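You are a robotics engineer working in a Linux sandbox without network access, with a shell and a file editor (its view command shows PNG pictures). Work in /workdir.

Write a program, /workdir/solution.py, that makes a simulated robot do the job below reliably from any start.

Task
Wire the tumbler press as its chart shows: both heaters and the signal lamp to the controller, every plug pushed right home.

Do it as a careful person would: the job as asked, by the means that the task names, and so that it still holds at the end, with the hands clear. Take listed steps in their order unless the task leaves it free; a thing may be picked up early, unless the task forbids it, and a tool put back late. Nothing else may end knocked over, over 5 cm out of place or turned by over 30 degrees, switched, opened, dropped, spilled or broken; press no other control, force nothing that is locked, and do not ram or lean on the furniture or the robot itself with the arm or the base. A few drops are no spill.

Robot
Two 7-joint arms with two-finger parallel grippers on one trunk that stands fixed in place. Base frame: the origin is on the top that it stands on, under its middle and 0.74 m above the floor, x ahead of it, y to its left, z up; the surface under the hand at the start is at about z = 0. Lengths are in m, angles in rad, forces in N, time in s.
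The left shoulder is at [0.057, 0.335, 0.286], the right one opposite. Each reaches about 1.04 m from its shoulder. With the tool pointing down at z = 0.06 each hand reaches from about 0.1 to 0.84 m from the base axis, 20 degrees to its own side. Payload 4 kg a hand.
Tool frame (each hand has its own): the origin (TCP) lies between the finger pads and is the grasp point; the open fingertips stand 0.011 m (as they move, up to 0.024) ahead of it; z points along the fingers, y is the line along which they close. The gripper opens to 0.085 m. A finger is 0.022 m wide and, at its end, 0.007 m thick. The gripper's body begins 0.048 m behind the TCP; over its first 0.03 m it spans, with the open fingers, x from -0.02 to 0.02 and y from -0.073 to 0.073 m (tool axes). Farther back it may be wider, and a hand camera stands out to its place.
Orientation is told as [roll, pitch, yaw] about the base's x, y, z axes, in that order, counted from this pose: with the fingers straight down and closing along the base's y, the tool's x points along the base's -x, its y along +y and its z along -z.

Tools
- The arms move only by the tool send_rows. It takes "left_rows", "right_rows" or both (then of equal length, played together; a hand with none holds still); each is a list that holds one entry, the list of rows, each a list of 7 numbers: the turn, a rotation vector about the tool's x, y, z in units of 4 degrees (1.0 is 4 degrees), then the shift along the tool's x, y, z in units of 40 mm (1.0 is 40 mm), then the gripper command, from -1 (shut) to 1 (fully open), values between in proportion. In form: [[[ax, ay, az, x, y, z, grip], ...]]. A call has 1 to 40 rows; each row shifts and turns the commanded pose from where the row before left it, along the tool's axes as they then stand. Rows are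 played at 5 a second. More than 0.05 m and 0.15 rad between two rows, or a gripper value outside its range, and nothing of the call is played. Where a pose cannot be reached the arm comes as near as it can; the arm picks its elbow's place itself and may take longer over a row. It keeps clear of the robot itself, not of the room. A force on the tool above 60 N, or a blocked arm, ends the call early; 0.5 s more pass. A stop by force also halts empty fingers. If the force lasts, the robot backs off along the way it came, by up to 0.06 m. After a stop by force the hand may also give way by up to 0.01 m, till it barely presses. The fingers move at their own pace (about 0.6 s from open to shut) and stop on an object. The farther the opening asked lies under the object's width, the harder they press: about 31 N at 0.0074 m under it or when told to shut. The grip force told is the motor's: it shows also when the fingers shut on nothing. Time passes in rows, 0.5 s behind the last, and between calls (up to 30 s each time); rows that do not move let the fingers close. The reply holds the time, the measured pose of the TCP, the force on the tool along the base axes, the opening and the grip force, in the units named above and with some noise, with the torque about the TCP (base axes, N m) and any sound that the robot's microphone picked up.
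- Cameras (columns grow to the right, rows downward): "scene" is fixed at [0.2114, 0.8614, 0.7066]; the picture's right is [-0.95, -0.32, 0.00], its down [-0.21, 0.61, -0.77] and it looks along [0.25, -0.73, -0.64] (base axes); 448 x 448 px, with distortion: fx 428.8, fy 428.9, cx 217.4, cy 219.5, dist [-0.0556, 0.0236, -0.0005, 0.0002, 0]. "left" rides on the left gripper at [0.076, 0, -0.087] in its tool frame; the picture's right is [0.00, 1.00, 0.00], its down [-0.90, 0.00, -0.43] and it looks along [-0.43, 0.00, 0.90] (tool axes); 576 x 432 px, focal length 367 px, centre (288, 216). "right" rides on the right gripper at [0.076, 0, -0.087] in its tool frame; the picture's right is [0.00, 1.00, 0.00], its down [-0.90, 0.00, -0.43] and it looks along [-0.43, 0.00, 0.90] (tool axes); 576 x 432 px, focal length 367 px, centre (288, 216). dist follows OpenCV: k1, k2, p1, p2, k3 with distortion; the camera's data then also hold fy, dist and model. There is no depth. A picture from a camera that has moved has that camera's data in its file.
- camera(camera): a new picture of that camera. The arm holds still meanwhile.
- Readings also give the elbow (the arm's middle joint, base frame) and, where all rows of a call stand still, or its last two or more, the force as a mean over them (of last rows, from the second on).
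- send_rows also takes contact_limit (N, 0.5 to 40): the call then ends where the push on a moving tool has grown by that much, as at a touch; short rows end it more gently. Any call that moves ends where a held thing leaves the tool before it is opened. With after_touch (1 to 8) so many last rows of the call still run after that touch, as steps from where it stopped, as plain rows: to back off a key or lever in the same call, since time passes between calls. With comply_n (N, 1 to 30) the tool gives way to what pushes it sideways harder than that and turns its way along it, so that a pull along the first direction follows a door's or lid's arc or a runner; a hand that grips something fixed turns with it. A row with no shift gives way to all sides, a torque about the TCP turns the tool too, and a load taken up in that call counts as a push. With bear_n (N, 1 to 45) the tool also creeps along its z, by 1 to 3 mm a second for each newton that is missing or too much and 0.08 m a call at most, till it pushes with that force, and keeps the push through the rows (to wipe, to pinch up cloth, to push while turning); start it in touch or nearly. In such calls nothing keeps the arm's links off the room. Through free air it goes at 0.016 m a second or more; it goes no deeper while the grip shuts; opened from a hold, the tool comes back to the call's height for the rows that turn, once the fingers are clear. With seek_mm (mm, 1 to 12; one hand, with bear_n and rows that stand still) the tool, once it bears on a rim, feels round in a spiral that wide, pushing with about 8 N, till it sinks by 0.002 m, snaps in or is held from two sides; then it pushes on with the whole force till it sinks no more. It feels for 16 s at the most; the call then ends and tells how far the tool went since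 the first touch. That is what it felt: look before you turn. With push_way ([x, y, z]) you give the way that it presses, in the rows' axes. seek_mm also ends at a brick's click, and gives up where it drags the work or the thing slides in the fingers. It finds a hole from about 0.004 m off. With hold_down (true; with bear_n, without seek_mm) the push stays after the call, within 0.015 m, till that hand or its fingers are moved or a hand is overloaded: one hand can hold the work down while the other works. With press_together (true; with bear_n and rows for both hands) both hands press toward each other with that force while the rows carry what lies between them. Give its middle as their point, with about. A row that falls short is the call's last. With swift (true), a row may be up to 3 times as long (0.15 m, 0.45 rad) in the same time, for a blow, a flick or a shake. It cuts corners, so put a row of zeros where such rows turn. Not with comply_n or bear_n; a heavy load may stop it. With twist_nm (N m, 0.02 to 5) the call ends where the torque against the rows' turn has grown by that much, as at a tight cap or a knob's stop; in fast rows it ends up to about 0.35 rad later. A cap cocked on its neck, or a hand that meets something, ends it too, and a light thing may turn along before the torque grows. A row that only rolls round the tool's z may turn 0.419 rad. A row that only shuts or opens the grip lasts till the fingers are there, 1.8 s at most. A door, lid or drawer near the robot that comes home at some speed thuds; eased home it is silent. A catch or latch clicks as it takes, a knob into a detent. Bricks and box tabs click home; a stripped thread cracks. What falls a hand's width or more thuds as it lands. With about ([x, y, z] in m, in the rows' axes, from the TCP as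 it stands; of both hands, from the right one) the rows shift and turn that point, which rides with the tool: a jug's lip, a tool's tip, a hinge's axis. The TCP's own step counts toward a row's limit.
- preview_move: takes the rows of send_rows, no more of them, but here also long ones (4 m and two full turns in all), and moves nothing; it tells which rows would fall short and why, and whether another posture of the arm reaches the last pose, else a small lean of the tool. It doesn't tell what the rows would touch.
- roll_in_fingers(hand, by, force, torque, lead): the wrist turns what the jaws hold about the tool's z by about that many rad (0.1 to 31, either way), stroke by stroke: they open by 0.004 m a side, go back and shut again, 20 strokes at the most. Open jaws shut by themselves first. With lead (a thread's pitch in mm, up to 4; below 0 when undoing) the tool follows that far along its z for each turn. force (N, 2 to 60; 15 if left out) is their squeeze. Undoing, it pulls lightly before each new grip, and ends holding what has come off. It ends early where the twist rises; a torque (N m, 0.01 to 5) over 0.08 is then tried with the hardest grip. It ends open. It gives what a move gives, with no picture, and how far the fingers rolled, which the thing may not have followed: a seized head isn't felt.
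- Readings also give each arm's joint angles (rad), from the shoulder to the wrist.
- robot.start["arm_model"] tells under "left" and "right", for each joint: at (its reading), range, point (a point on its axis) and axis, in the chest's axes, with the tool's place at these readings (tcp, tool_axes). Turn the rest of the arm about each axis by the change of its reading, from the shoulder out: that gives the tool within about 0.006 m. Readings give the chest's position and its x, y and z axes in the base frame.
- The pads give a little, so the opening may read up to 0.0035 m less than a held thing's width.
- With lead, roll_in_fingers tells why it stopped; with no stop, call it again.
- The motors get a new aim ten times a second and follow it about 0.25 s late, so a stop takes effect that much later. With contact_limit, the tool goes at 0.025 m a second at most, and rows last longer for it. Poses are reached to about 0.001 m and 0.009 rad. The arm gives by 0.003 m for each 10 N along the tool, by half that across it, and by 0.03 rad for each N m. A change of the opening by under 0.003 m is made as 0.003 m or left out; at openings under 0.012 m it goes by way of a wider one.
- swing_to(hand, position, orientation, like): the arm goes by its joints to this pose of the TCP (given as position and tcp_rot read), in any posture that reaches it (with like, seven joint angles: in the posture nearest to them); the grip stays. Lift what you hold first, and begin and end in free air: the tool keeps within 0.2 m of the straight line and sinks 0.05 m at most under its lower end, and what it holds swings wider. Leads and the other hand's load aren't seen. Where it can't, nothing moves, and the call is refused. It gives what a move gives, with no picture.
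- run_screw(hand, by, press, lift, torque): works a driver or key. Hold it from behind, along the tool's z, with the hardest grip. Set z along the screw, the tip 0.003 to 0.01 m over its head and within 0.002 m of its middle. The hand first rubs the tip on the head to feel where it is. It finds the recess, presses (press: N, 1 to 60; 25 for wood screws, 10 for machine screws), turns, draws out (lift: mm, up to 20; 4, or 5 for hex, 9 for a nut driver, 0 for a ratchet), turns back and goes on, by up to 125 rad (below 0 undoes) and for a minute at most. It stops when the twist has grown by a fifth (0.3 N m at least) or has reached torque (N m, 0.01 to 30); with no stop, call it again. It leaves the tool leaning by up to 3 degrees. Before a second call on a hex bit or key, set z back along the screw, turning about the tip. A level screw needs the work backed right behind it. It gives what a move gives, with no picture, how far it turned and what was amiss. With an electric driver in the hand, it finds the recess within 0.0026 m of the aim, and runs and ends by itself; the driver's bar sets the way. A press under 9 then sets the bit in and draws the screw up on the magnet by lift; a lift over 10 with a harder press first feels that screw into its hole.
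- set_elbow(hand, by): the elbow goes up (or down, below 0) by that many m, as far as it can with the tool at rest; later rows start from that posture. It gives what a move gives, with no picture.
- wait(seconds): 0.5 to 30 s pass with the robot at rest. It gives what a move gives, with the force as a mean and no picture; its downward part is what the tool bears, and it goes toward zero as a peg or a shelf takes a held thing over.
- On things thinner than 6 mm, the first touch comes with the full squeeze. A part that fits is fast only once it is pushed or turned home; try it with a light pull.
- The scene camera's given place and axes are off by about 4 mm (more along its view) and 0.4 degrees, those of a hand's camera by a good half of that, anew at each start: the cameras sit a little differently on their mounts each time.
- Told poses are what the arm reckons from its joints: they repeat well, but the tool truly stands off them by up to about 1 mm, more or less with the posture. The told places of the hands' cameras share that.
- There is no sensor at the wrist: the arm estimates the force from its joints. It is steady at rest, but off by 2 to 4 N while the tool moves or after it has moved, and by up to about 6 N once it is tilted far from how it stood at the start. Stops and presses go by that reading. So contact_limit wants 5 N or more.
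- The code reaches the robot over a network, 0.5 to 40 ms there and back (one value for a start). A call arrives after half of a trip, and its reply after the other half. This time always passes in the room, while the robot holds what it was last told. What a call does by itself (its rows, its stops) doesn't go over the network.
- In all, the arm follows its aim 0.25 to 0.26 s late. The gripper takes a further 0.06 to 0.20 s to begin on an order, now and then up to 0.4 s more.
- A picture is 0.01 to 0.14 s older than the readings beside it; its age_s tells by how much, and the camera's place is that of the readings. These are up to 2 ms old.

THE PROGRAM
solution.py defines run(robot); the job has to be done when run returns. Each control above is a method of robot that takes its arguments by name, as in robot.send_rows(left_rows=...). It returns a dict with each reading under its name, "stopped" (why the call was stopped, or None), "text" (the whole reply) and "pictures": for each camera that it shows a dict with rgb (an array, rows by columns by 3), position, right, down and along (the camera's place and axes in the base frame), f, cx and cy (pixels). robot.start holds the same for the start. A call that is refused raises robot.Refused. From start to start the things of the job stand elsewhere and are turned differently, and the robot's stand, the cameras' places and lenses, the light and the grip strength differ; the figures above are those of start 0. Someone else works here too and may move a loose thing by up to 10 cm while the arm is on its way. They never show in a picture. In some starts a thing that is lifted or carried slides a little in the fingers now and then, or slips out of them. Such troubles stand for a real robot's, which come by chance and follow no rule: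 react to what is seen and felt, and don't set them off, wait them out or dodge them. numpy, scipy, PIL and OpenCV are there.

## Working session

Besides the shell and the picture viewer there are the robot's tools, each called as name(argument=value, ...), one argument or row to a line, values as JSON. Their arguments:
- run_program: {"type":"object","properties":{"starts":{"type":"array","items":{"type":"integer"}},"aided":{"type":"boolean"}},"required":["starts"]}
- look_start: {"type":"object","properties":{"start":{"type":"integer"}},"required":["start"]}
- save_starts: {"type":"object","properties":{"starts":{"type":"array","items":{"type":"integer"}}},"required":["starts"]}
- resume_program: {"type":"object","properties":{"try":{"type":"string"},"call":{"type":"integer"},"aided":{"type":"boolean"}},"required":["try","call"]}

Start 0 reads:
time: 0.0
left_position: [0.4127, 0.2024, 0.3772]
left_tcp_rot: [0.0, 0.0, 0.0]
left_force: [0.0, 0.0, 0.0]
left_torque: [0.0, 0.0, 0.0]
left_grip_width: 0.085
left_finger_force: 0.1
left_joint angles: [-0.485, 0.307, -1.138, 1.45, 0.279, 1.559, 2.505]
left_elbow: [0.164, 0.3951, 0.6891]
right_position: [0.4474, -0.1049, 0.2964]
right_tcp_rot: [0.0, 0.0, 0.0]
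right_force: [0.0, 0.0, 0.0]
right_torque: [0.0, 0.0, 0.0]
right_grip_width: 0.085
right_finger_force: 0.0
right_joint angles: [0.126, 0.41, -0.597, 1.452, 0.23, 1.349, 2.409]
right_elbow: [0.2239, -0.316, 0.6728]
chest position: [0.0001, 0.0, 0.2856]
chest axes: [[1.0, 0.0, 0.0], [0.0, 1.0, 0.0], [0.0, 0.0, 1.0]]
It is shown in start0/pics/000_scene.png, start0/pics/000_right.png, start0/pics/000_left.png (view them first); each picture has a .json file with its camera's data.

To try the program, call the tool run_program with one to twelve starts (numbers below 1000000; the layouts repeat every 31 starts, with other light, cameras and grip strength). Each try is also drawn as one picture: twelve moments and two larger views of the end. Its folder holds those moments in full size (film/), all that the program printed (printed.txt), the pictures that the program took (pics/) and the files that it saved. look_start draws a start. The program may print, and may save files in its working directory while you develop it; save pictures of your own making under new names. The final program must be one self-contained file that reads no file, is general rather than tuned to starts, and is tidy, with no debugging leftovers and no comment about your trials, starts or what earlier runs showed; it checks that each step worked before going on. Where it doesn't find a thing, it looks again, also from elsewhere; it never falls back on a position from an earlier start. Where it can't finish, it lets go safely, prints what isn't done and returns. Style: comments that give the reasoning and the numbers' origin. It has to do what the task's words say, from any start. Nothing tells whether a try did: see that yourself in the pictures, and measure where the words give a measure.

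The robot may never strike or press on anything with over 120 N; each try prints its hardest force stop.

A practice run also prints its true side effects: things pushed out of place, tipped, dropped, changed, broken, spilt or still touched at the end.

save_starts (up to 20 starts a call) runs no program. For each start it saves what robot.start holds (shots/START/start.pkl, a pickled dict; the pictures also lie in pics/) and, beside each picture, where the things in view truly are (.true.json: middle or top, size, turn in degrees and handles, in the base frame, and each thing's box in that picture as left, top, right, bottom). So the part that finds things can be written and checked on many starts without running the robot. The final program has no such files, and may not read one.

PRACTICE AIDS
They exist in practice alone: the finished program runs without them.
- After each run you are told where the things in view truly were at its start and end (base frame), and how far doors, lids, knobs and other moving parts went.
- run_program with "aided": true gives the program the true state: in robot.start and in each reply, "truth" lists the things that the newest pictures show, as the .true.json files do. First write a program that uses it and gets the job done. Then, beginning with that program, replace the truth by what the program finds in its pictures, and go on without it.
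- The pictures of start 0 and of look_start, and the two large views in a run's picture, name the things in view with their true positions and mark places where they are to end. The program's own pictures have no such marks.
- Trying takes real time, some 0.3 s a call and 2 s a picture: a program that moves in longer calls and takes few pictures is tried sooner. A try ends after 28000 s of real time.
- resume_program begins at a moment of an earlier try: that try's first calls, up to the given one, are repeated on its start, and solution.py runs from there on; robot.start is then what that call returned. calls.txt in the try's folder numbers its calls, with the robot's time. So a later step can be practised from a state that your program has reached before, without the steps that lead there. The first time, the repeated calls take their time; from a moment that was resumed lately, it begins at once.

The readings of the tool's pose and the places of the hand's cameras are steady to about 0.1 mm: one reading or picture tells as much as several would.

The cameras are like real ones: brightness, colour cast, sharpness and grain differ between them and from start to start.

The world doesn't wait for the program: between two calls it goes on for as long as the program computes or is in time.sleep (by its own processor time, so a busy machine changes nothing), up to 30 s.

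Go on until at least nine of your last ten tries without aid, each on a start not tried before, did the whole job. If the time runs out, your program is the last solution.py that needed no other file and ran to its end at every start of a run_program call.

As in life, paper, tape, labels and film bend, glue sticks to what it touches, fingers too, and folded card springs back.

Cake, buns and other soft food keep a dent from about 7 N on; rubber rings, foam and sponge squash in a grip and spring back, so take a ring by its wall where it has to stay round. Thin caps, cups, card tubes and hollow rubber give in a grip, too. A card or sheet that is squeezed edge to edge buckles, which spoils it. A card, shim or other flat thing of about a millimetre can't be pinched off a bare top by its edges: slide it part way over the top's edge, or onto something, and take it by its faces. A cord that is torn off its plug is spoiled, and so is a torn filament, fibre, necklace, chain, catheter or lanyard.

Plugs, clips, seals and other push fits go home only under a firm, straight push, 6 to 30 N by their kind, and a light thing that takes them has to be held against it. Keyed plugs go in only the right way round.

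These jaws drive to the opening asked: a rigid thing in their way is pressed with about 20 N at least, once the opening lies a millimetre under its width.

```bash
cd /workdir; ls -laR . | head -50; cat start0/pics/*.json; nproc; free -g; python3 -c "import cv2, scipy, numpy, sys; print(cv2.__version__, scipy.__version__, numpy.__version__, sys.version)"
```

```text
.:
total 16
drwxr-xr-x  4 agent agent 4096 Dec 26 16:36 .
drwxr-xr-x 22 root  root  4096 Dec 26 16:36 ..
drwxr-xr-x  2 agent agent 4096 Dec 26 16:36 pics
drwxr-xr-x  3 agent agent 4096 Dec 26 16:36 start0

./pics:
total 8
drwxr-xr-x 2 agent agent 4096 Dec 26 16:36 .
drwxr-xr-x 4 agent agent 4096 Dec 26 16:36 ..

./start0:
total 12
drwxr-xr-x 3 agent agent 4096 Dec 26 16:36 .
drwxr-xr-x 4 agent agent 4096 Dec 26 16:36 ..
drwxr-xr-x 2 agent agent 4096 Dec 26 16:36 pics

./start0/pics:
total 1032
drwxr-xr-x 2 agent agent   4096 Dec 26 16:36 .
drwxr-xr-x 3 agent agent   4096 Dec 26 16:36 ..
-rw-r--r-- 1 agent agent    196 Jan  1  1970 000_left.json
-rw-r--r-- 1 agent agent 412417 Jan  1  1970 000_left.png
-rw-r--r-- 1 agent agent    196 Jan  1  1970 000_right.json
-rw-r--r-- 1 agent agent 326860 Jan  1  1970 000_right.png
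-rw-r--r-- 1 agent agent    277 Jan  1  1970 000_scene.json
-rw-r--r-- 1 agent agent 292911 Jan  1  1970 000_scene.png
{"position": [0.3369, 0.2019, 0.465], "right": [0.0006, 1.0, -0.0004], "down": [0.9021, -0.0003, 0.4316], "along": [0.4315, -0.0006, -0.9021], "f": 367.1, "cx": 288.0, "cy": 216.0, "age_s": 0.033}{"position": [0.3721, -0.1057, 0.3825], "right": [-0.0005, 1.0, 0.0001], "down": [0.9024, 0.0004, 0.4309], "along": [0.4309, 0.0003, -0.9024], "f": 367.1, "cx": 288.0, "cy": 216.0, "age_s": 0.026}{"position": [0.2114, 0.8614, 0.7066], "right": [-0.9473, -0.3205, 0.0], "down": [-0.2052, 0.6066, -0.768], "along": [0.2461, -0.7275, -0.6404], "f": 428.8, "cx": 217.4, "cy": 219.5, "fy": 428.9, "dist": [-0.0556, 0.0236, -0.0005, 0.0002, 0], "model": "radial", "age_s": 0.063}2
               total        used        free      shared  buff/cache   available
Mem:               3           0           3           0           0           3
Swap:              0           0           0
4.12.0 1.16.1 2.3.5 3.13.15 (main, Aug  5 2026, 12:25:43) [GCC 15.3.0]
```

View /workdir/start0/pics/000_scene.png

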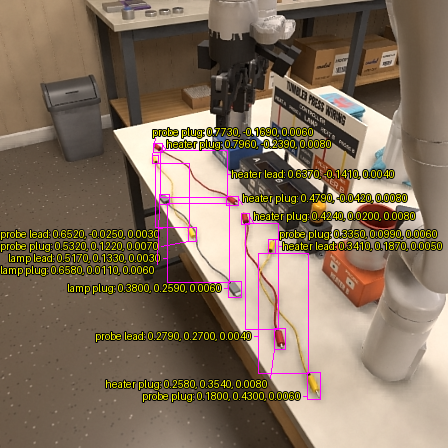

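View /workdir/start0/pics/000_right.png

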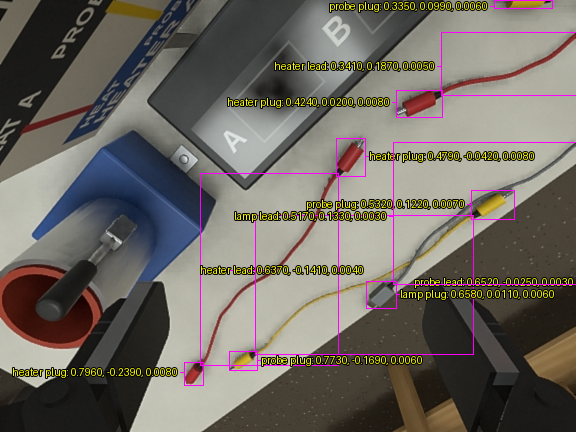

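View /workdir/start0/pics/000_left.png

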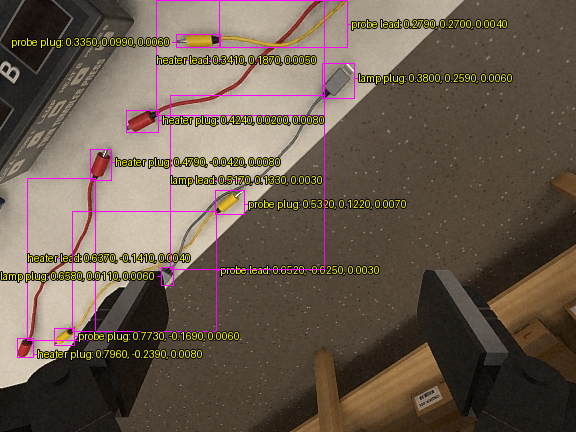

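save_starts(
  starts=[0,1,2,3,4,5,6,7,8,9,10,11,12,13,14,15,16,17,18,19],
)

```text
shots/0: start.pkl, pics/000_scene.true.json, pics/000_right.true.json, pics/000_left.true.json
shots/1: start.pkl, pics/000_scene.true.json, pics/000_right.true.json, pics/000_left.true.json
shots/2: start.pkl, pics/000_scene.true.json, pics/000_right.true.json, pics/000_left.true.json
shots/3: start.pkl, pics/000_scene.true.json, pics/000_right.true.json, pics/000_left.true.json
shots/4: start.pkl, pics/000_scene.true.json, pics/000_right.true.json, pics/000_left.true.json
shots/5: start.pkl, pics/000_scene.true.json, pics/000_right.true.json, pics/000_left.true.json
shots/6: start.pkl, pics/000_scene.true.json, pics/000_right.true.json, pics/000_left.true.json
shots/7: start.pkl, pics/000_scene.true.json, pics/000_right.true.json, pics/000_left.true.json
shots/8: start.pkl, pics/000_scene.true.json, pics/000_right.true.json, pics/000_left.true.json
shots/9: start.pkl, pics/000_scene.true.json, pics/000_right.true.json, pics/000_left.true.json
shots/10: start.pkl, pics/000_scene.true.json, pics/000_right.true.json, pics/000_left.true.json
shots/11: start.pkl, pics/000_scene.true.json, pics/000_right.true.json, pics/000_left.true.json
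shots/12: start.pkl, pics/000_scene.true.json, pics/000_right.true.json, pics/000_left.true.json
shots/13: start.pkl, pics/000_scene.true.json, pics/000_right.true.json, pics/000_left.true.json
shots/14: start.pkl, pics/000_scene.true.json, pics/000_right.true.json, pics/000_left.true.json
shots/15: start.pkl, pics/000_scene.true.json, pics/000_right.true.json, pics/000_left.true.json
shots/16: start.pkl, pics/000_scene.true.json, pics/000_right.true.json, pics/000_left.true.json
shots/17: start.pkl, pics/000_scene.true.json, pics/000_right.true.json, pics/000_left.true.json
shots/18: start.pkl, pics/000_scene.true.json, pics/000_right.true.json, pics/000_left.true.json
shots/19: start.pkl, pics/000_scene.true.json, pics/000_right.true.json, pics/000_left.true.json
```

look_start(
  start=1,
)

```text
time: 0.0
left_position: [0.3543, 0.1247, 0.3762]
left_tcp_rot: [0.0, 0.001, -0.002]
left_force: [0.0, 0.0, 0.0]
left_torque: [0.0, 0.0, 0.0]
left_grip_width: 0.0852
left_finger_force: 0.1
left_joint angles: [0.161, 0.14, -0.52, 1.506, 0.068, 1.517, 2.461]
left_elbow: [0.115, 0.327, 0.703]
right_position: [0.4023, -0.2222, 0.3785]
right_tcp_rot: [0.0, 0.0, 0.0]
right_force: [0.0, 0.0, 0.0]
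right_torque: [0.0, 0.0, 0.0]
right_grip_width: 0.0852
right_finger_force: 0.1
right_joint angles: [-0.682, 0.368, -1.403, 1.489, 0.365, 1.587, 2.438]
right_elbow: [0.166, -0.43, 0.6811]
chest position: [0.0001, -0.0, 0.2859]
chest axes: [[1.0, 0.0, 0.0], [0.0, 1.0, 0.0], [0.0, 0.0, 1.0]]
pictures: runs/002_start1/pics/000_scene.png, runs/002_start1/pics/000_right.png, runs/002_start1/pics/000_left.png
```

```bash
cd /workdir; cat shots/0/pics/000_scene.true.json; echo; cat shots/0/pics/000_right.true.json; echo; python3 -c "
import pickle
d=pickle.load(open('shots/0/start.pkl','rb'))
for k,v in d.items():
    if k=='pictures':
        for c,p in v.items(): print(c,{a:(b if a!='rgb' else b.shape) for a,b in p.items()})
    else: print(k,repr(v))
"
```

```text
{"time_s": 0.0, "things": [{"name": "heater lead", "centre": [0.637, -0.141, 0.004], "corners": [[0.496, -0.053, 0.008], [0.778, -0.228, 0.008], [0.778, -0.228, 0.008], [0.496, -0.053, 0.008]], "top_z": 0.009, "box": [160, 150, 227, 197]}, {"name": "heater plug", "centre": [0.796, -0.239, 0.008], "size": [0.016, 0.016, 0.046], "yaw": -122.0, "tilt": 90, "foot_top_z": [0.0, 0.016], "box": [153, 143, 162, 152]}, {"name": "heater plug", "centre": [0.479, -0.042, 0.008], "size": [0.016, 0.016, 0.046], "yaw": 58.0, "tilt": 90, "foot_top_z": [0.0, 0.016], "box": [226, 196, 238, 205]}, {"name": "probe lead", "centre": [0.652, -0.025, 0.003], "corners": [[0.759, -0.152, 0.006], [0.759, -0.152, 0.006], [0.547, 0.104, 0.006], [0.547, 0.104, 0.006]], "top_z": 0.007, "box": [155, 163, 189, 227]}, {"name": "probe plug", "centre": [0.773, -0.169, 0.006], "size": [0.013, 0.013, 0.05], "yaw": -140.0, "tilt": 90, "foot_top_z": [-0.001, 0.014], "box": [152, 155, 158, 163]}, {"name": "probe plug", "centre": [0.532, 0.122, 0.007], "size":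 [0.013, 0.013, 0.05], "yaw": 40.0, "tilt": 90, "foot_top_z": [0.0, 0.013], "box": [188, 227, 196, 241]}, {"name": "lamp lead", "centre": [0.517, 0.133, 0.003], "corners": [[0.395, 0.245, 0.006], [0.642, 0.024, 0.006], [0.642, 0.024, 0.006], [0.395, 0.245, 0.006]], "top_z": 0.006, "box": [167, 203, 229, 282]}, {"name": "lamp plug", "centre": [0.658, 0.011, 0.006], "size": [0.018, 0.012, 0.045], "yaw": -128.0, "tilt": 90, "foot_top_z": [0.0, 0.012], "box": [159, 194, 169, 204]}, {"name": "lamp plug", "centre": [0.38, 0.259, 0.006], "size": [0.018, 0.012, 0.045], "yaw": 47.0, "tilt": 90, "foot_top_z": [0.0, 0.012], "box": [228, 281, 241, 297]}, {"name": "heater lead", "centre": [0.341, 0.187, 0.005], "corners": [[0.416, 0.039, 0.008], [0.416, 0.039, 0.008], [0.267, 0.335, 0.008], [0.267, 0.335, 0.008]], "top_z": 0.009, "box": [245, 223, 278, 329]}, {"name": "heater plug", "centre": [0.424, 0.02, 0.008], "size": [0.016, 0.016, 0.046], "yaw": -155.0, "tilt": 90, "foot_top_z": [-0.001, 0.017], "box": [241, 213, 249, 224]}, {"name": "heater plug", "centre": [0.258, 0.354, 0.008], "size": [0.016, 0.016, 0.046], "yaw": 25.0, "tilt": 90, "foot_top_z": [-0.001, 0.017], "box": [274, 328, 285, 349]}, {"name": "probe lead", "centre": [0.279, 0.27, 0.004], "corners": [[0.334, 0.122, 0.006], [0.334, 0.122, 0.006], [0.192, 0.41, 0.006], [0.192, 0.41, 0.006]], "top_z": 0.007, "box": [258, 253, 308, 373]}, {"name": "probe plug", "centre": [0.335, 0.099, 0.006], "size": [0.013, 0.013, 0.05], "yaw": -178.0, "tilt": 90, "foot_top_z": [-0.001, 0.014], "box": [268, 239, 275, 253]}, {"name": "probe plug", "centre": [0.18, 0.43, 0.006], "size": [0.013, 0.013, 0.05], "yaw": 34.0, "tilt": 90, "foot_top_z": [-0.001, 0.014], "box": [307, 372, 320, 399]}]}
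{"time_s": 0.0, "things": [{"name": "heater lead", "centre": [0.637, -0.141, 0.004], "corners": [[0.496, -0.053, 0.008], [0.778, -0.228, 0.008], [0.778, -0.228, 0.008], [0.496, -0.053, 0.008]], "top_z": 0.009, "box": [200, 173, 338, 365]}, {"name": "heater plug", "centre": [0.796, -0.239, 0.008], "size": [0.016, 0.016, 0.046], "yaw": -122.0, "tilt": 90, "foot_top_z": [0.0, 0.016], "box": [184, 362, 203, 385]}, {"name": "heater plug", "centre": [0.479, -0.042, 0.008], "size": [0.016, 0.016, 0.046], "yaw": 58.0, "tilt": 90, "foot_top_z": [0.0, 0.016], "box": [336, 138, 365, 176]}, {"name": "probe lead", "centre": [0.652, -0.025, 0.003], "corners": [[0.759, -0.152, 0.006], [0.759, -0.152, 0.006], [0.547, 0.104, 0.006], [0.547, 0.104, 0.006]], "top_z": 0.007, "box": [255, 215, 473, 354]}, {"name": "probe plug", "centre": [0.773, -0.169, 0.006], "size": [0.013, 0.013, 0.05], "yaw": -140.0, "tilt": 90, "foot_top_z": [-0.001, 0.014], "box": [229, 351, 257, 370]}, {"name": "probe plug", "centre": [0.532, 0.122, 0.007], "size": [0.013, 0.013, 0.05], "yaw": 40.0, "tilt": 90, "foot_top_z": [0.0, 0.013], "box": [471, 190, 514, 219]}, {"name": "lamp lead", "centre": [0.517, 0.133, 0.003], "corners": [[0.395, 0.245, 0.006], [0.642, 0.024, 0.006], [0.642, 0.024, 0.006], [0.395, 0.245, 0.006]], "top_z": 0.006, "box": [393, 142, 576, 284]}, {"name": "lamp plug", "centre": [0.658, 0.011, 0.006], "size": [0.018, 0.012, 0.045], "yaw": -128.0, "tilt": 90, "foot_top_z": [0.0, 0.012], "box": [366, 281, 396, 308]}, {"name": "lamp plug", "centre": [0.38, 0.259, 0.006], "size": [0.018, 0.012, 0.045], "yaw": 47.0, "tilt": 90, "foot_top_z": [0.0, 0.012]}, {"name": "heater lead", "centre": [0.341, 0.187, 0.005], "corners": [[0.416, 0.039, 0.008], [0.416, 0.039, 0.008], [0.267, 0.335, 0.008], [0.267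, 0.335, 0.008]], "top_z": 0.009, "box": [441, 32, 576, 95]}, {"name": "heater plug", "centre": [0.424, 0.02, 0.008], "size": [0.016, 0.016, 0.046], "yaw": -155.0, "tilt": 90, "foot_top_z": [-0.001, 0.017], "box": [396, 90, 442, 117]}, {"name": "heater plug", "centre": [0.258, 0.354, 0.008], "size": [0.016, 0.016, 0.046], "yaw": 25.0, "tilt": 90, "foot_top_z": [-0.001, 0.017]}, {"name": "probe lead", "centre": [0.279, 0.27, 0.004], "corners": [[0.334, 0.122, 0.006], [0.334, 0.122, 0.006], [0.192, 0.41, 0.006], [0.192, 0.41, 0.006]], "top_z": 0.007}, {"name": "probe plug", "centre": [0.335, 0.099, 0.006], "size": [0.013, 0.013, 0.05], "yaw": -178.0, "tilt": 90, "foot_top_z": [-0.001, 0.014], "box": [494, 0, 552, 8]}, {"name": "probe plug", "centre": [0.18, 0.43, 0.006], "size": [0.013, 0.013, 0.05], "yaw": 34.0, "tilt": 90, "foot_top_z": [-0.001, 0.014]}]}
stopped None
text 'time: 0.0\nleft_position: [0.4127, 0.2024, 0.3772]\nleft_tcp_rot: [0.0, 0.0, 0.0]\nleft_force: [0.0, 0.0, 0.0]\nleft_torque: [0.0, 0.0, 0.0]\nleft_grip_width: 0.085\nleft_finger_force: 0.1\nleft_joint angles: [-0.485, 0.307, -1.138, 1.45, 0.279, 1.559, 2.505]\nleft_elbow: [0.164, 0.3951, 0.6891]\nright_position: [0.4474, -0.1049, 0.2964]\nright_tcp_rot: [0.0, 0.0, 0.0]\nright_force: [0.0, 0.0, 0.0]\nright_torque: [0.0, 0.0, 0.0]\nright_grip_width: 0.085\nright_finger_force: 0.0\nright_joint angles: [0.126, 0.41, -0.597, 1.452, 0.23, 1.349, 2.409]\nright_elbow: [0.2239, -0.316, 0.6728]\nchest position: [0.0001, 0.0, 0.2856]\nchest axes: [[1.0, 0.0, 0.0], [0.0, 1.0, 0.0], [0.0, 0.0, 1.0]]'
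time 0.0
left_position [0.4127, 0.2024, 0.3772]
left_tcp_rot [0.0, 0.0, 0.0]
left_force [0.0, 0.0, 0.0]
left_torque [0.0, 0.0, 0.0]
left_grip_width 0.085
left_finger_force 0.1
left_joint angles [-0.485, 0.307, -1.138, 1.45, 0.279, 1.559, 2.505]
left_elbow [0.164, 0.3951, 0.6891]
right_position [0.4474, -0.1049, 0.2964]
right_tcp_rot [0.0, 0.0, 0.0]
right_force [0.0, 0.0, 0.0]
right_torque [0.0, 0.0, 0.0]
right_grip_width 0.085
right_finger_force 0.0
right_joint angles [0.126, 0.41, -0.597, 1.452, 0.23, 1.349, 2.409]
right_elbow [0.2239, -0.316, 0.6728]
chest position [0.0001, 0.0, 0.2856]
chest axes [[1.0, 0.0, 0.0], [0.0, 1.0, 0.0], [0.0, 0.0, 1.0]]
scene {'position': array([0.2114, 0.8614, 0.7066]), 'right': array([-0.9473, -0.3205,  0.    ]), 'down': array([-0.2052,  0.6066, -0.768 ]), 'along': array([ 0.2461, -0.7275, -0.6404]), 'f': 428.8, 'cx': 217.4, 'cy': 219.5, 'fy': 428.9, 'dist': array([-0.0556,  0.0236, -0.0005,  0.0002,  0.    ]), 'model': 'radial', 'age_s': 0.063, 'rgb': (448, 448, 3)}
right {'position': array([ 0.3721, -0.1057,  0.3825]), 'right': array([-5.e-04,  1.e+00,  1.e-04]), 'down': array([9.024e-01, 4.000e-04, 4.309e-01]), 'along': array([ 4.309e-01,  3.000e-04, -9.024e-01]), 'f': 367.1, 'cx': 288.0, 'cy': 216.0, 'age_s': 0.026, 'rgb': (432, 576, 3)}
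left {'position': array([0.3369, 0.2019, 0.465 ]), 'right': array([ 6.e-04,  1.e+00, -4.e-04]), 'down': array([ 9.021e-01, -3.000e-04,  4.316e-01]), 'along': array([ 4.315e-01, -6.000e-04, -9.021e-01]), 'f': 367.1, 'cx': 288.0, 'cy': 216.0, 'age_s': 0.033, 'rgb': (432, 576, 3)}
arm_model {'left': {'at': [-0.48485, 0.30788, -1.13778, 1.44985, 0.27908, 1.55875, 2.50455], 'range': [[-3.05433, 3.05433], [-2.19911, 2.19911], [-3.05433, 3.05433], [0.03491, 2.53073], [-3.05433, 3.05433], [-2.04204, 2.04204], [-3.05433, 3.05433]], 'point': [[0.06, 0.33, -0.1283], [0.0575, 0.3348, 0.0], [0.1109, 0.3701, 0.2005], [0.1637, 0.3949, 0.4028], [0.3276, 0.2659, 0.4022], [0.4126, 0.2027, 0.401], [0.4126, 0.2026, 0.2335]], 'axis': [[0.0, 0.0, -1.0], [-0.4661, 0.8847, 0.0], [0.2681, 0.1413, 0.953], [0.5698, 0.7744, -0.2751], [0.8035, -0.5952, -0.0112], [0.5952, 0.8036, 0.0004], [0.0009, -0.0001, -1.0]], 'slides': [False, False, False, False, False, False, False], 'tcp': [0.4127, 0.2025, 0.0915], 'tool_axes': [[-1.0, 0.0004, -0.0009], [0.0004, 1.0, -0.0001], [0.0009, -0.0001, -1.0]]}, 'right': {'at': [0.12601, 0.40963, -0.59603, 1.45229, 0.23091, 1.34984, 2.40768], 'range': [[-3.05433, 3.05433], [-2.19911, 2.19911], [-3.05433, 3.05433], [0.03491, 2.53073], [-3.05433, 3.05433], [-2.04204, 2.04204], [-3.05433, 3.05433]], 'point': [[0.06, -0.33, -0.1283], [0.0607, -0.3353, 0.0], [0.1446, -0.3311, 0.193], [0.2238, -0.3158, 0.3874], [0.3709, -0.1747, 0.3432], [0.4475, -0.1053, 0.3201], [0.4474, -0.1051, 0.1526]], 'axis': [[0.0, 0.0, 1.0], [-0.1257, 0.9921, 0.0], [-0.3951, -0.0501, -0.9173], [-0.6149, 0.7562, 0.2236], [-0.7244, -0.6537, 0.2188], [-0.6699, 0.7424, 0.0003], [-0.0001, -0.0005, 1.0]], 'slides': [False, False, False, False, False, False, False], 'tcp': [0.4474, -0.105, 0.0106], 'tool_axes':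 [[-1.0, -0.0002, -0.0001], [-0.0002, 1.0, 0.0005], [0.0001, 0.0005, -1.0]]}}
```

save_starts(
  starts=[20,21,22,23,24,25,26,27,28,29,30],
)

```text
shots/20: start.pkl, pics/000_scene.true.json, pics/000_right.true.json, pics/000_left.true.json
shots/21: start.pkl, pics/000_scene.true.json, pics/000_right.true.json, pics/000_left.true.json
shots/22: start.pkl, pics/000_scene.true.json, pics/000_right.true.json, pics/000_left.true.json
shots/23: start.pkl, pics/000_scene.true.json, pics/000_right.true.json, pics/000_left.true.json
shots/24: start.pkl, pics/000_scene.true.json, pics/000_right.true.json, pics/000_left.true.json
shots/25: start.pkl, pics/000_scene.true.json, pics/000_right.true.json, pics/000_left.true.json
shots/26: start.pkl, pics/000_scene.true.json, pics/000_right.true.json, pics/000_left.true.json
shots/27: start.pkl, pics/000_scene.true.json, pics/000_right.true.json, pics/000_left.true.json
shots/28: start.pkl, pics/000_scene.true.json, pics/000_right.true.json, pics/000_left.true.json
shots/29: start.pkl, pics/000_scene.true.json, pics/000_right.true.json, pics/000_left.true.json
shots/30: start.pkl, pics/000_scene.true.json, pics/000_right.true.json, pics/000_left.true.json
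```

```bash
cd /workdir; mkdir -p tmp; cat > tmp/mont.py <<'E'
import pickle, cv2, numpy as np, sys
def load(s): return pickle.load(open(f'shots/{s}/start.pkl','rb'))
for k,rng in enumerate([range(0,6),range(6,12),range(12,18),range(18,24),range(24,31)]):
    ims=[]
    for s in rng:
        d=load(s); im=d['pictures']['scene']['rgb'][:,:,::-1].copy()
        im=cv2.resize(im,(600,600),interpolation=cv2.INTER_CUBIC)
        cv2.putText(im,str(s),(5,25),0,1,(0,255,0),2); ims.append(im)
    while len(ims)%3: ims.append(ims[0]*0)
    cv2.imwrite(f'tmp/sc{k}.png',np.vstack([np.hstack(ims[i:i+3]) for i in range(0,len(ims),3)]))
for s in range(31):
    d=load(s); p=d['pictures']['scene']; print(s,p['position'],p['along'],p['f'],d['left_position'],d['right_position'],d['chest position'], d['pictures']['left']['f'],d['pictures']['right']['f'], 'dist' in d['pictures']['left'])
E
python3 tmp/mont.py
```

```text
0 [0.2114 0.8614 0.7066] [ 0.2461 -0.7275 -0.6404] 428.8 [0.4127, 0.2024, 0.3772] [0.4474, -0.1049, 0.2964] [0.0001, 0.0, 0.2856] 367.1 367.1 False
1 [ 1.8851 -0.0832  1.1025] [-0.8216  0.0346 -0.569 ] 573.3 [0.3543, 0.1247, 0.3762] [0.4023, -0.2222, 0.3785] [0.0001, -0.0, 0.2859] 367.1 367.1 False
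2 [0.1739 1.3333 1.2701] [ 0.1881 -0.7238 -0.6639] 573.3 [0.4254, 0.1758, 0.3459] [0.4161, -0.1959, 0.3489] [0.0001, 0.0002, 0.2858] 367.1 367.1 False
3 [ 1.5937 -0.1607  0.9685] [-0.7883  0.0561 -0.6128] 573.3 [0.3672, 0.082, 0.3647] [0.4759, -0.2624, 0.3465] [0.0001, -0.0001, 0.2858] 367.1 367.1 False
4 [ 1.2594 -0.2114  0.7028] [-0.7363  0.2547 -0.6269] 481.3 [0.4276, 0.169, 0.2783] [0.4245, -0.1765, 0.2839] [-0.0, 0.0001, 0.2859] 367.1 367.1 False
5 [ 1.1848 -0.2884  0.8101] [-0.6496  0.2452 -0.7196] 474.3 [0.3645, 0.0935, 0.3568] [0.3851, -0.2516, 0.3477] [0.0, -0.0, 0.2859] 367.1 367.1 False
6 [ 1.3094 -0.1353  0.6481] [-0.8149  0.1142 -0.5683] 486.2 [0.4397, 0.1344, 0.3014] [0.4771, -0.2611, 0.2974] [0.0001, -0.0, 0.2858] 367.1 367.1 False
7 [ 1.3016 -0.0998  0.7796] [-0.7611 -0.0326 -0.6478] 330.8 [0.4641, 0.2826, 0.2786] [0.4293, -0.6288, 0.3461] [0.0001, -0.0001, 0.2859] 367.1 367.1 False
8 [ 1.5663 -0.3407  0.9232] [-0.7366  0.2497 -0.6286] 573.3 [0.4246, 0.1775, 0.3405] [0.491, -0.2328, 0.3048] [0.0001, 0.0001, 0.2859] 367.1 367.1 False
9 [0.1636 0.7417 0.7261] [ 0.2991 -0.6899 -0.6593] 482.0 [0.3662, 0.0873, 0.3445] [0.4171, -0.1945, 0.3587] [-0.0001, 0.0, 0.2858] 367.1 367.1 False
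10 [0.702  0.1321 1.0815] [-0.2274 -0.1404 -0.9636] 457.3 [0.4251, 0.1752, 0.3068] [0.47, -0.2729, 0.2876] [0.0001, 0.0, 0.2857] 367.1 367.1 False
11 [1.1239 0.1562 0.9216] [-0.6085 -0.1503 -0.7792] 474.7 [0.4218, 0.1815, 0.3352] [0.3545, -0.1247, 0.3683] [0.0, 0.0001, 0.2858] 367.1 367.1 False
12 [ 0.6193 -0.1641  1.1932] [-0.1051  0.1762 -0.9787] 441.3 [0.4715, 0.2709, 0.2768] [0.4457, -0.1126, 0.2878] [-0.0002, 0.0001, 0.2858] 367.1 367.1 False
13 [ 1.3048 -0.1623  0.7571] [-0.7739  0.0772 -0.6286] 444.7 [0.4462, 0.1093, 0.2947] [0.4758, -0.2635, 0.2828] [-0.0, -0.0, 0.2861] 367.1 367.1 False
14 [1.2676 0.0714 0.8763] [-0.7117 -0.0474 -0.7009] 421.7 [0.4396, 0.1346, 0.2744] [0.431, -0.1609, 0.3356] [0.0, -0.0, 0.286] 367.1 367.1 False
15 [ 1.3536 -0.3442  1.0708] [-0.6194  0.237  -0.7485] 573.3 [0.4249, 0.1763, 0.3104] [0.4569, -0.2943, 0.3216] [-0.0, -0.0001, 0.2859] 367.1 367.1 False
16 [ 1.1953 -0.3009  0.8423] [-0.5699  0.2638 -0.7782] 416.7 [0.4262, 0.1739, 0.3257] [0.4217, -0.1832, 0.3573] [0.0001, -0.0, 0.2858] 367.1 367.1 False
17 [ 1.9969 -0.2038  1.1056] [-0.82    0.1005 -0.5635] 573.3 [0.361, 0.1066, 0.3687] [0.4182, -0.1921, 0.3598] [0.0001, -0.0001, 0.2856] 367.1 367.1 False
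18 [1.2033 0.4112 0.8173] [-0.6032 -0.3306 -0.7259] 435.6 [0.4447, 0.3123, 0.2899] [0.4521, -0.0822, 0.3209] [0.0, -0.0001, 0.2859] 367.1 367.1 False
19 [0.7678 0.0751 1.1111] [-0.2056 -0.0849 -0.9749] 458.1 [0.431, 0.158, 0.2924] [0.4239, -0.1786, 0.335] [0.0001, 0.0001, 0.2858] 367.1 367.1 False
20 [0.5428 0.9644 1.0921] [-0.0039 -0.7086 -0.7056] 573.3 [0.3661, 0.0874, 0.3436] [0.4253, -0.175, 0.3268] [-0.0002, 0.0, 0.2857] 367.1 367.1 False
21 [0.3905 0.5804 0.9539] [ 0.1483 -0.5406 -0.8281] 505.9 [0.3649, 0.0905, 0.3768] [0.4103, -0.2075, 0.3798] [0.0, -0.0002, 0.2858] 367.1 367.1 False
22 [ 2.1643 -0.0317  1.5503] [-0.7752  0.0227 -0.6314] 573.3 [0.4025, 0.2228, 0.3312] [0.4273, -0.1695, 0.3265] [-0.0, -0.0, 0.286] 367.1 367.1 False
23 [ 1.4752 -0.3272  1.0299] [-0.6669  0.2323 -0.708 ] 573.3 [0.4972, 0.2196, 0.3022] [0.4846, -0.2455, 0.3345] [-0.0001, -0.0, 0.2857] 367.1 367.1 False
24 [0.7778 0.1562 1.1271] [-0.2793 -0.1756 -0.944 ] 420.7 [0.3643, 0.0931, 0.374] [0.4163, -0.195, 0.3324] [0.0001, -0.0, 0.2856] 367.1 367.1 False
25 [ 1.3865 -0.0822  0.6631] [-0.8496 -0.0228 -0.527 ] 424.9 [0.4458, 0.1125, 0.2752] [0.4144, -0.2001, 0.3545] [0.0001, -0.0, 0.2857] 367.1 367.1 False
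26 [ 1.4023 -0.3078  1.0496] [-0.6613  0.2165 -0.7182] 573.3 [0.4266, 0.1711, 0.3195] [0.471, -0.2715, 0.3101] [-0.0001, -0.0001, 0.286] 367.1 367.1 False
27 [0.2751 1.331  1.285 ] [ 0.1081 -0.7272 -0.6778] 573.3 [0.4414, 0.1296, 0.2826] [0.4871, -0.2411, 0.2886] [0.0, -0.0002, 0.2859] 367.1 367.1 False
28 [ 1.6098 -0.2374  0.9704] [-0.7778  0.0966 -0.621 ] 573.3 [0.3699, 0.0679, 0.3781] [0.3776, -0.2627, 0.3484] [-0.0002, 0.0001, 0.2858] 367.1 367.1 False
29 [ 1.35   -0.1253  0.6624] [-0.8031  0.108  -0.586 ] 488.4 [0.4299, 0.1627, 0.3326] [0.4004, -0.2275, 0.3663] [0.0, 0.0, 0.2858] 367.1 367.1 False
30 [ 1.6735 -0.3152  1.4276] [-0.6449  0.1571 -0.7479] 573.3 [0.4442, 0.1187, 0.2795] [0.4672, -0.2778, 0.3173] [0.0, 0.0001, 0.2859] 367.1 367.1 False
```

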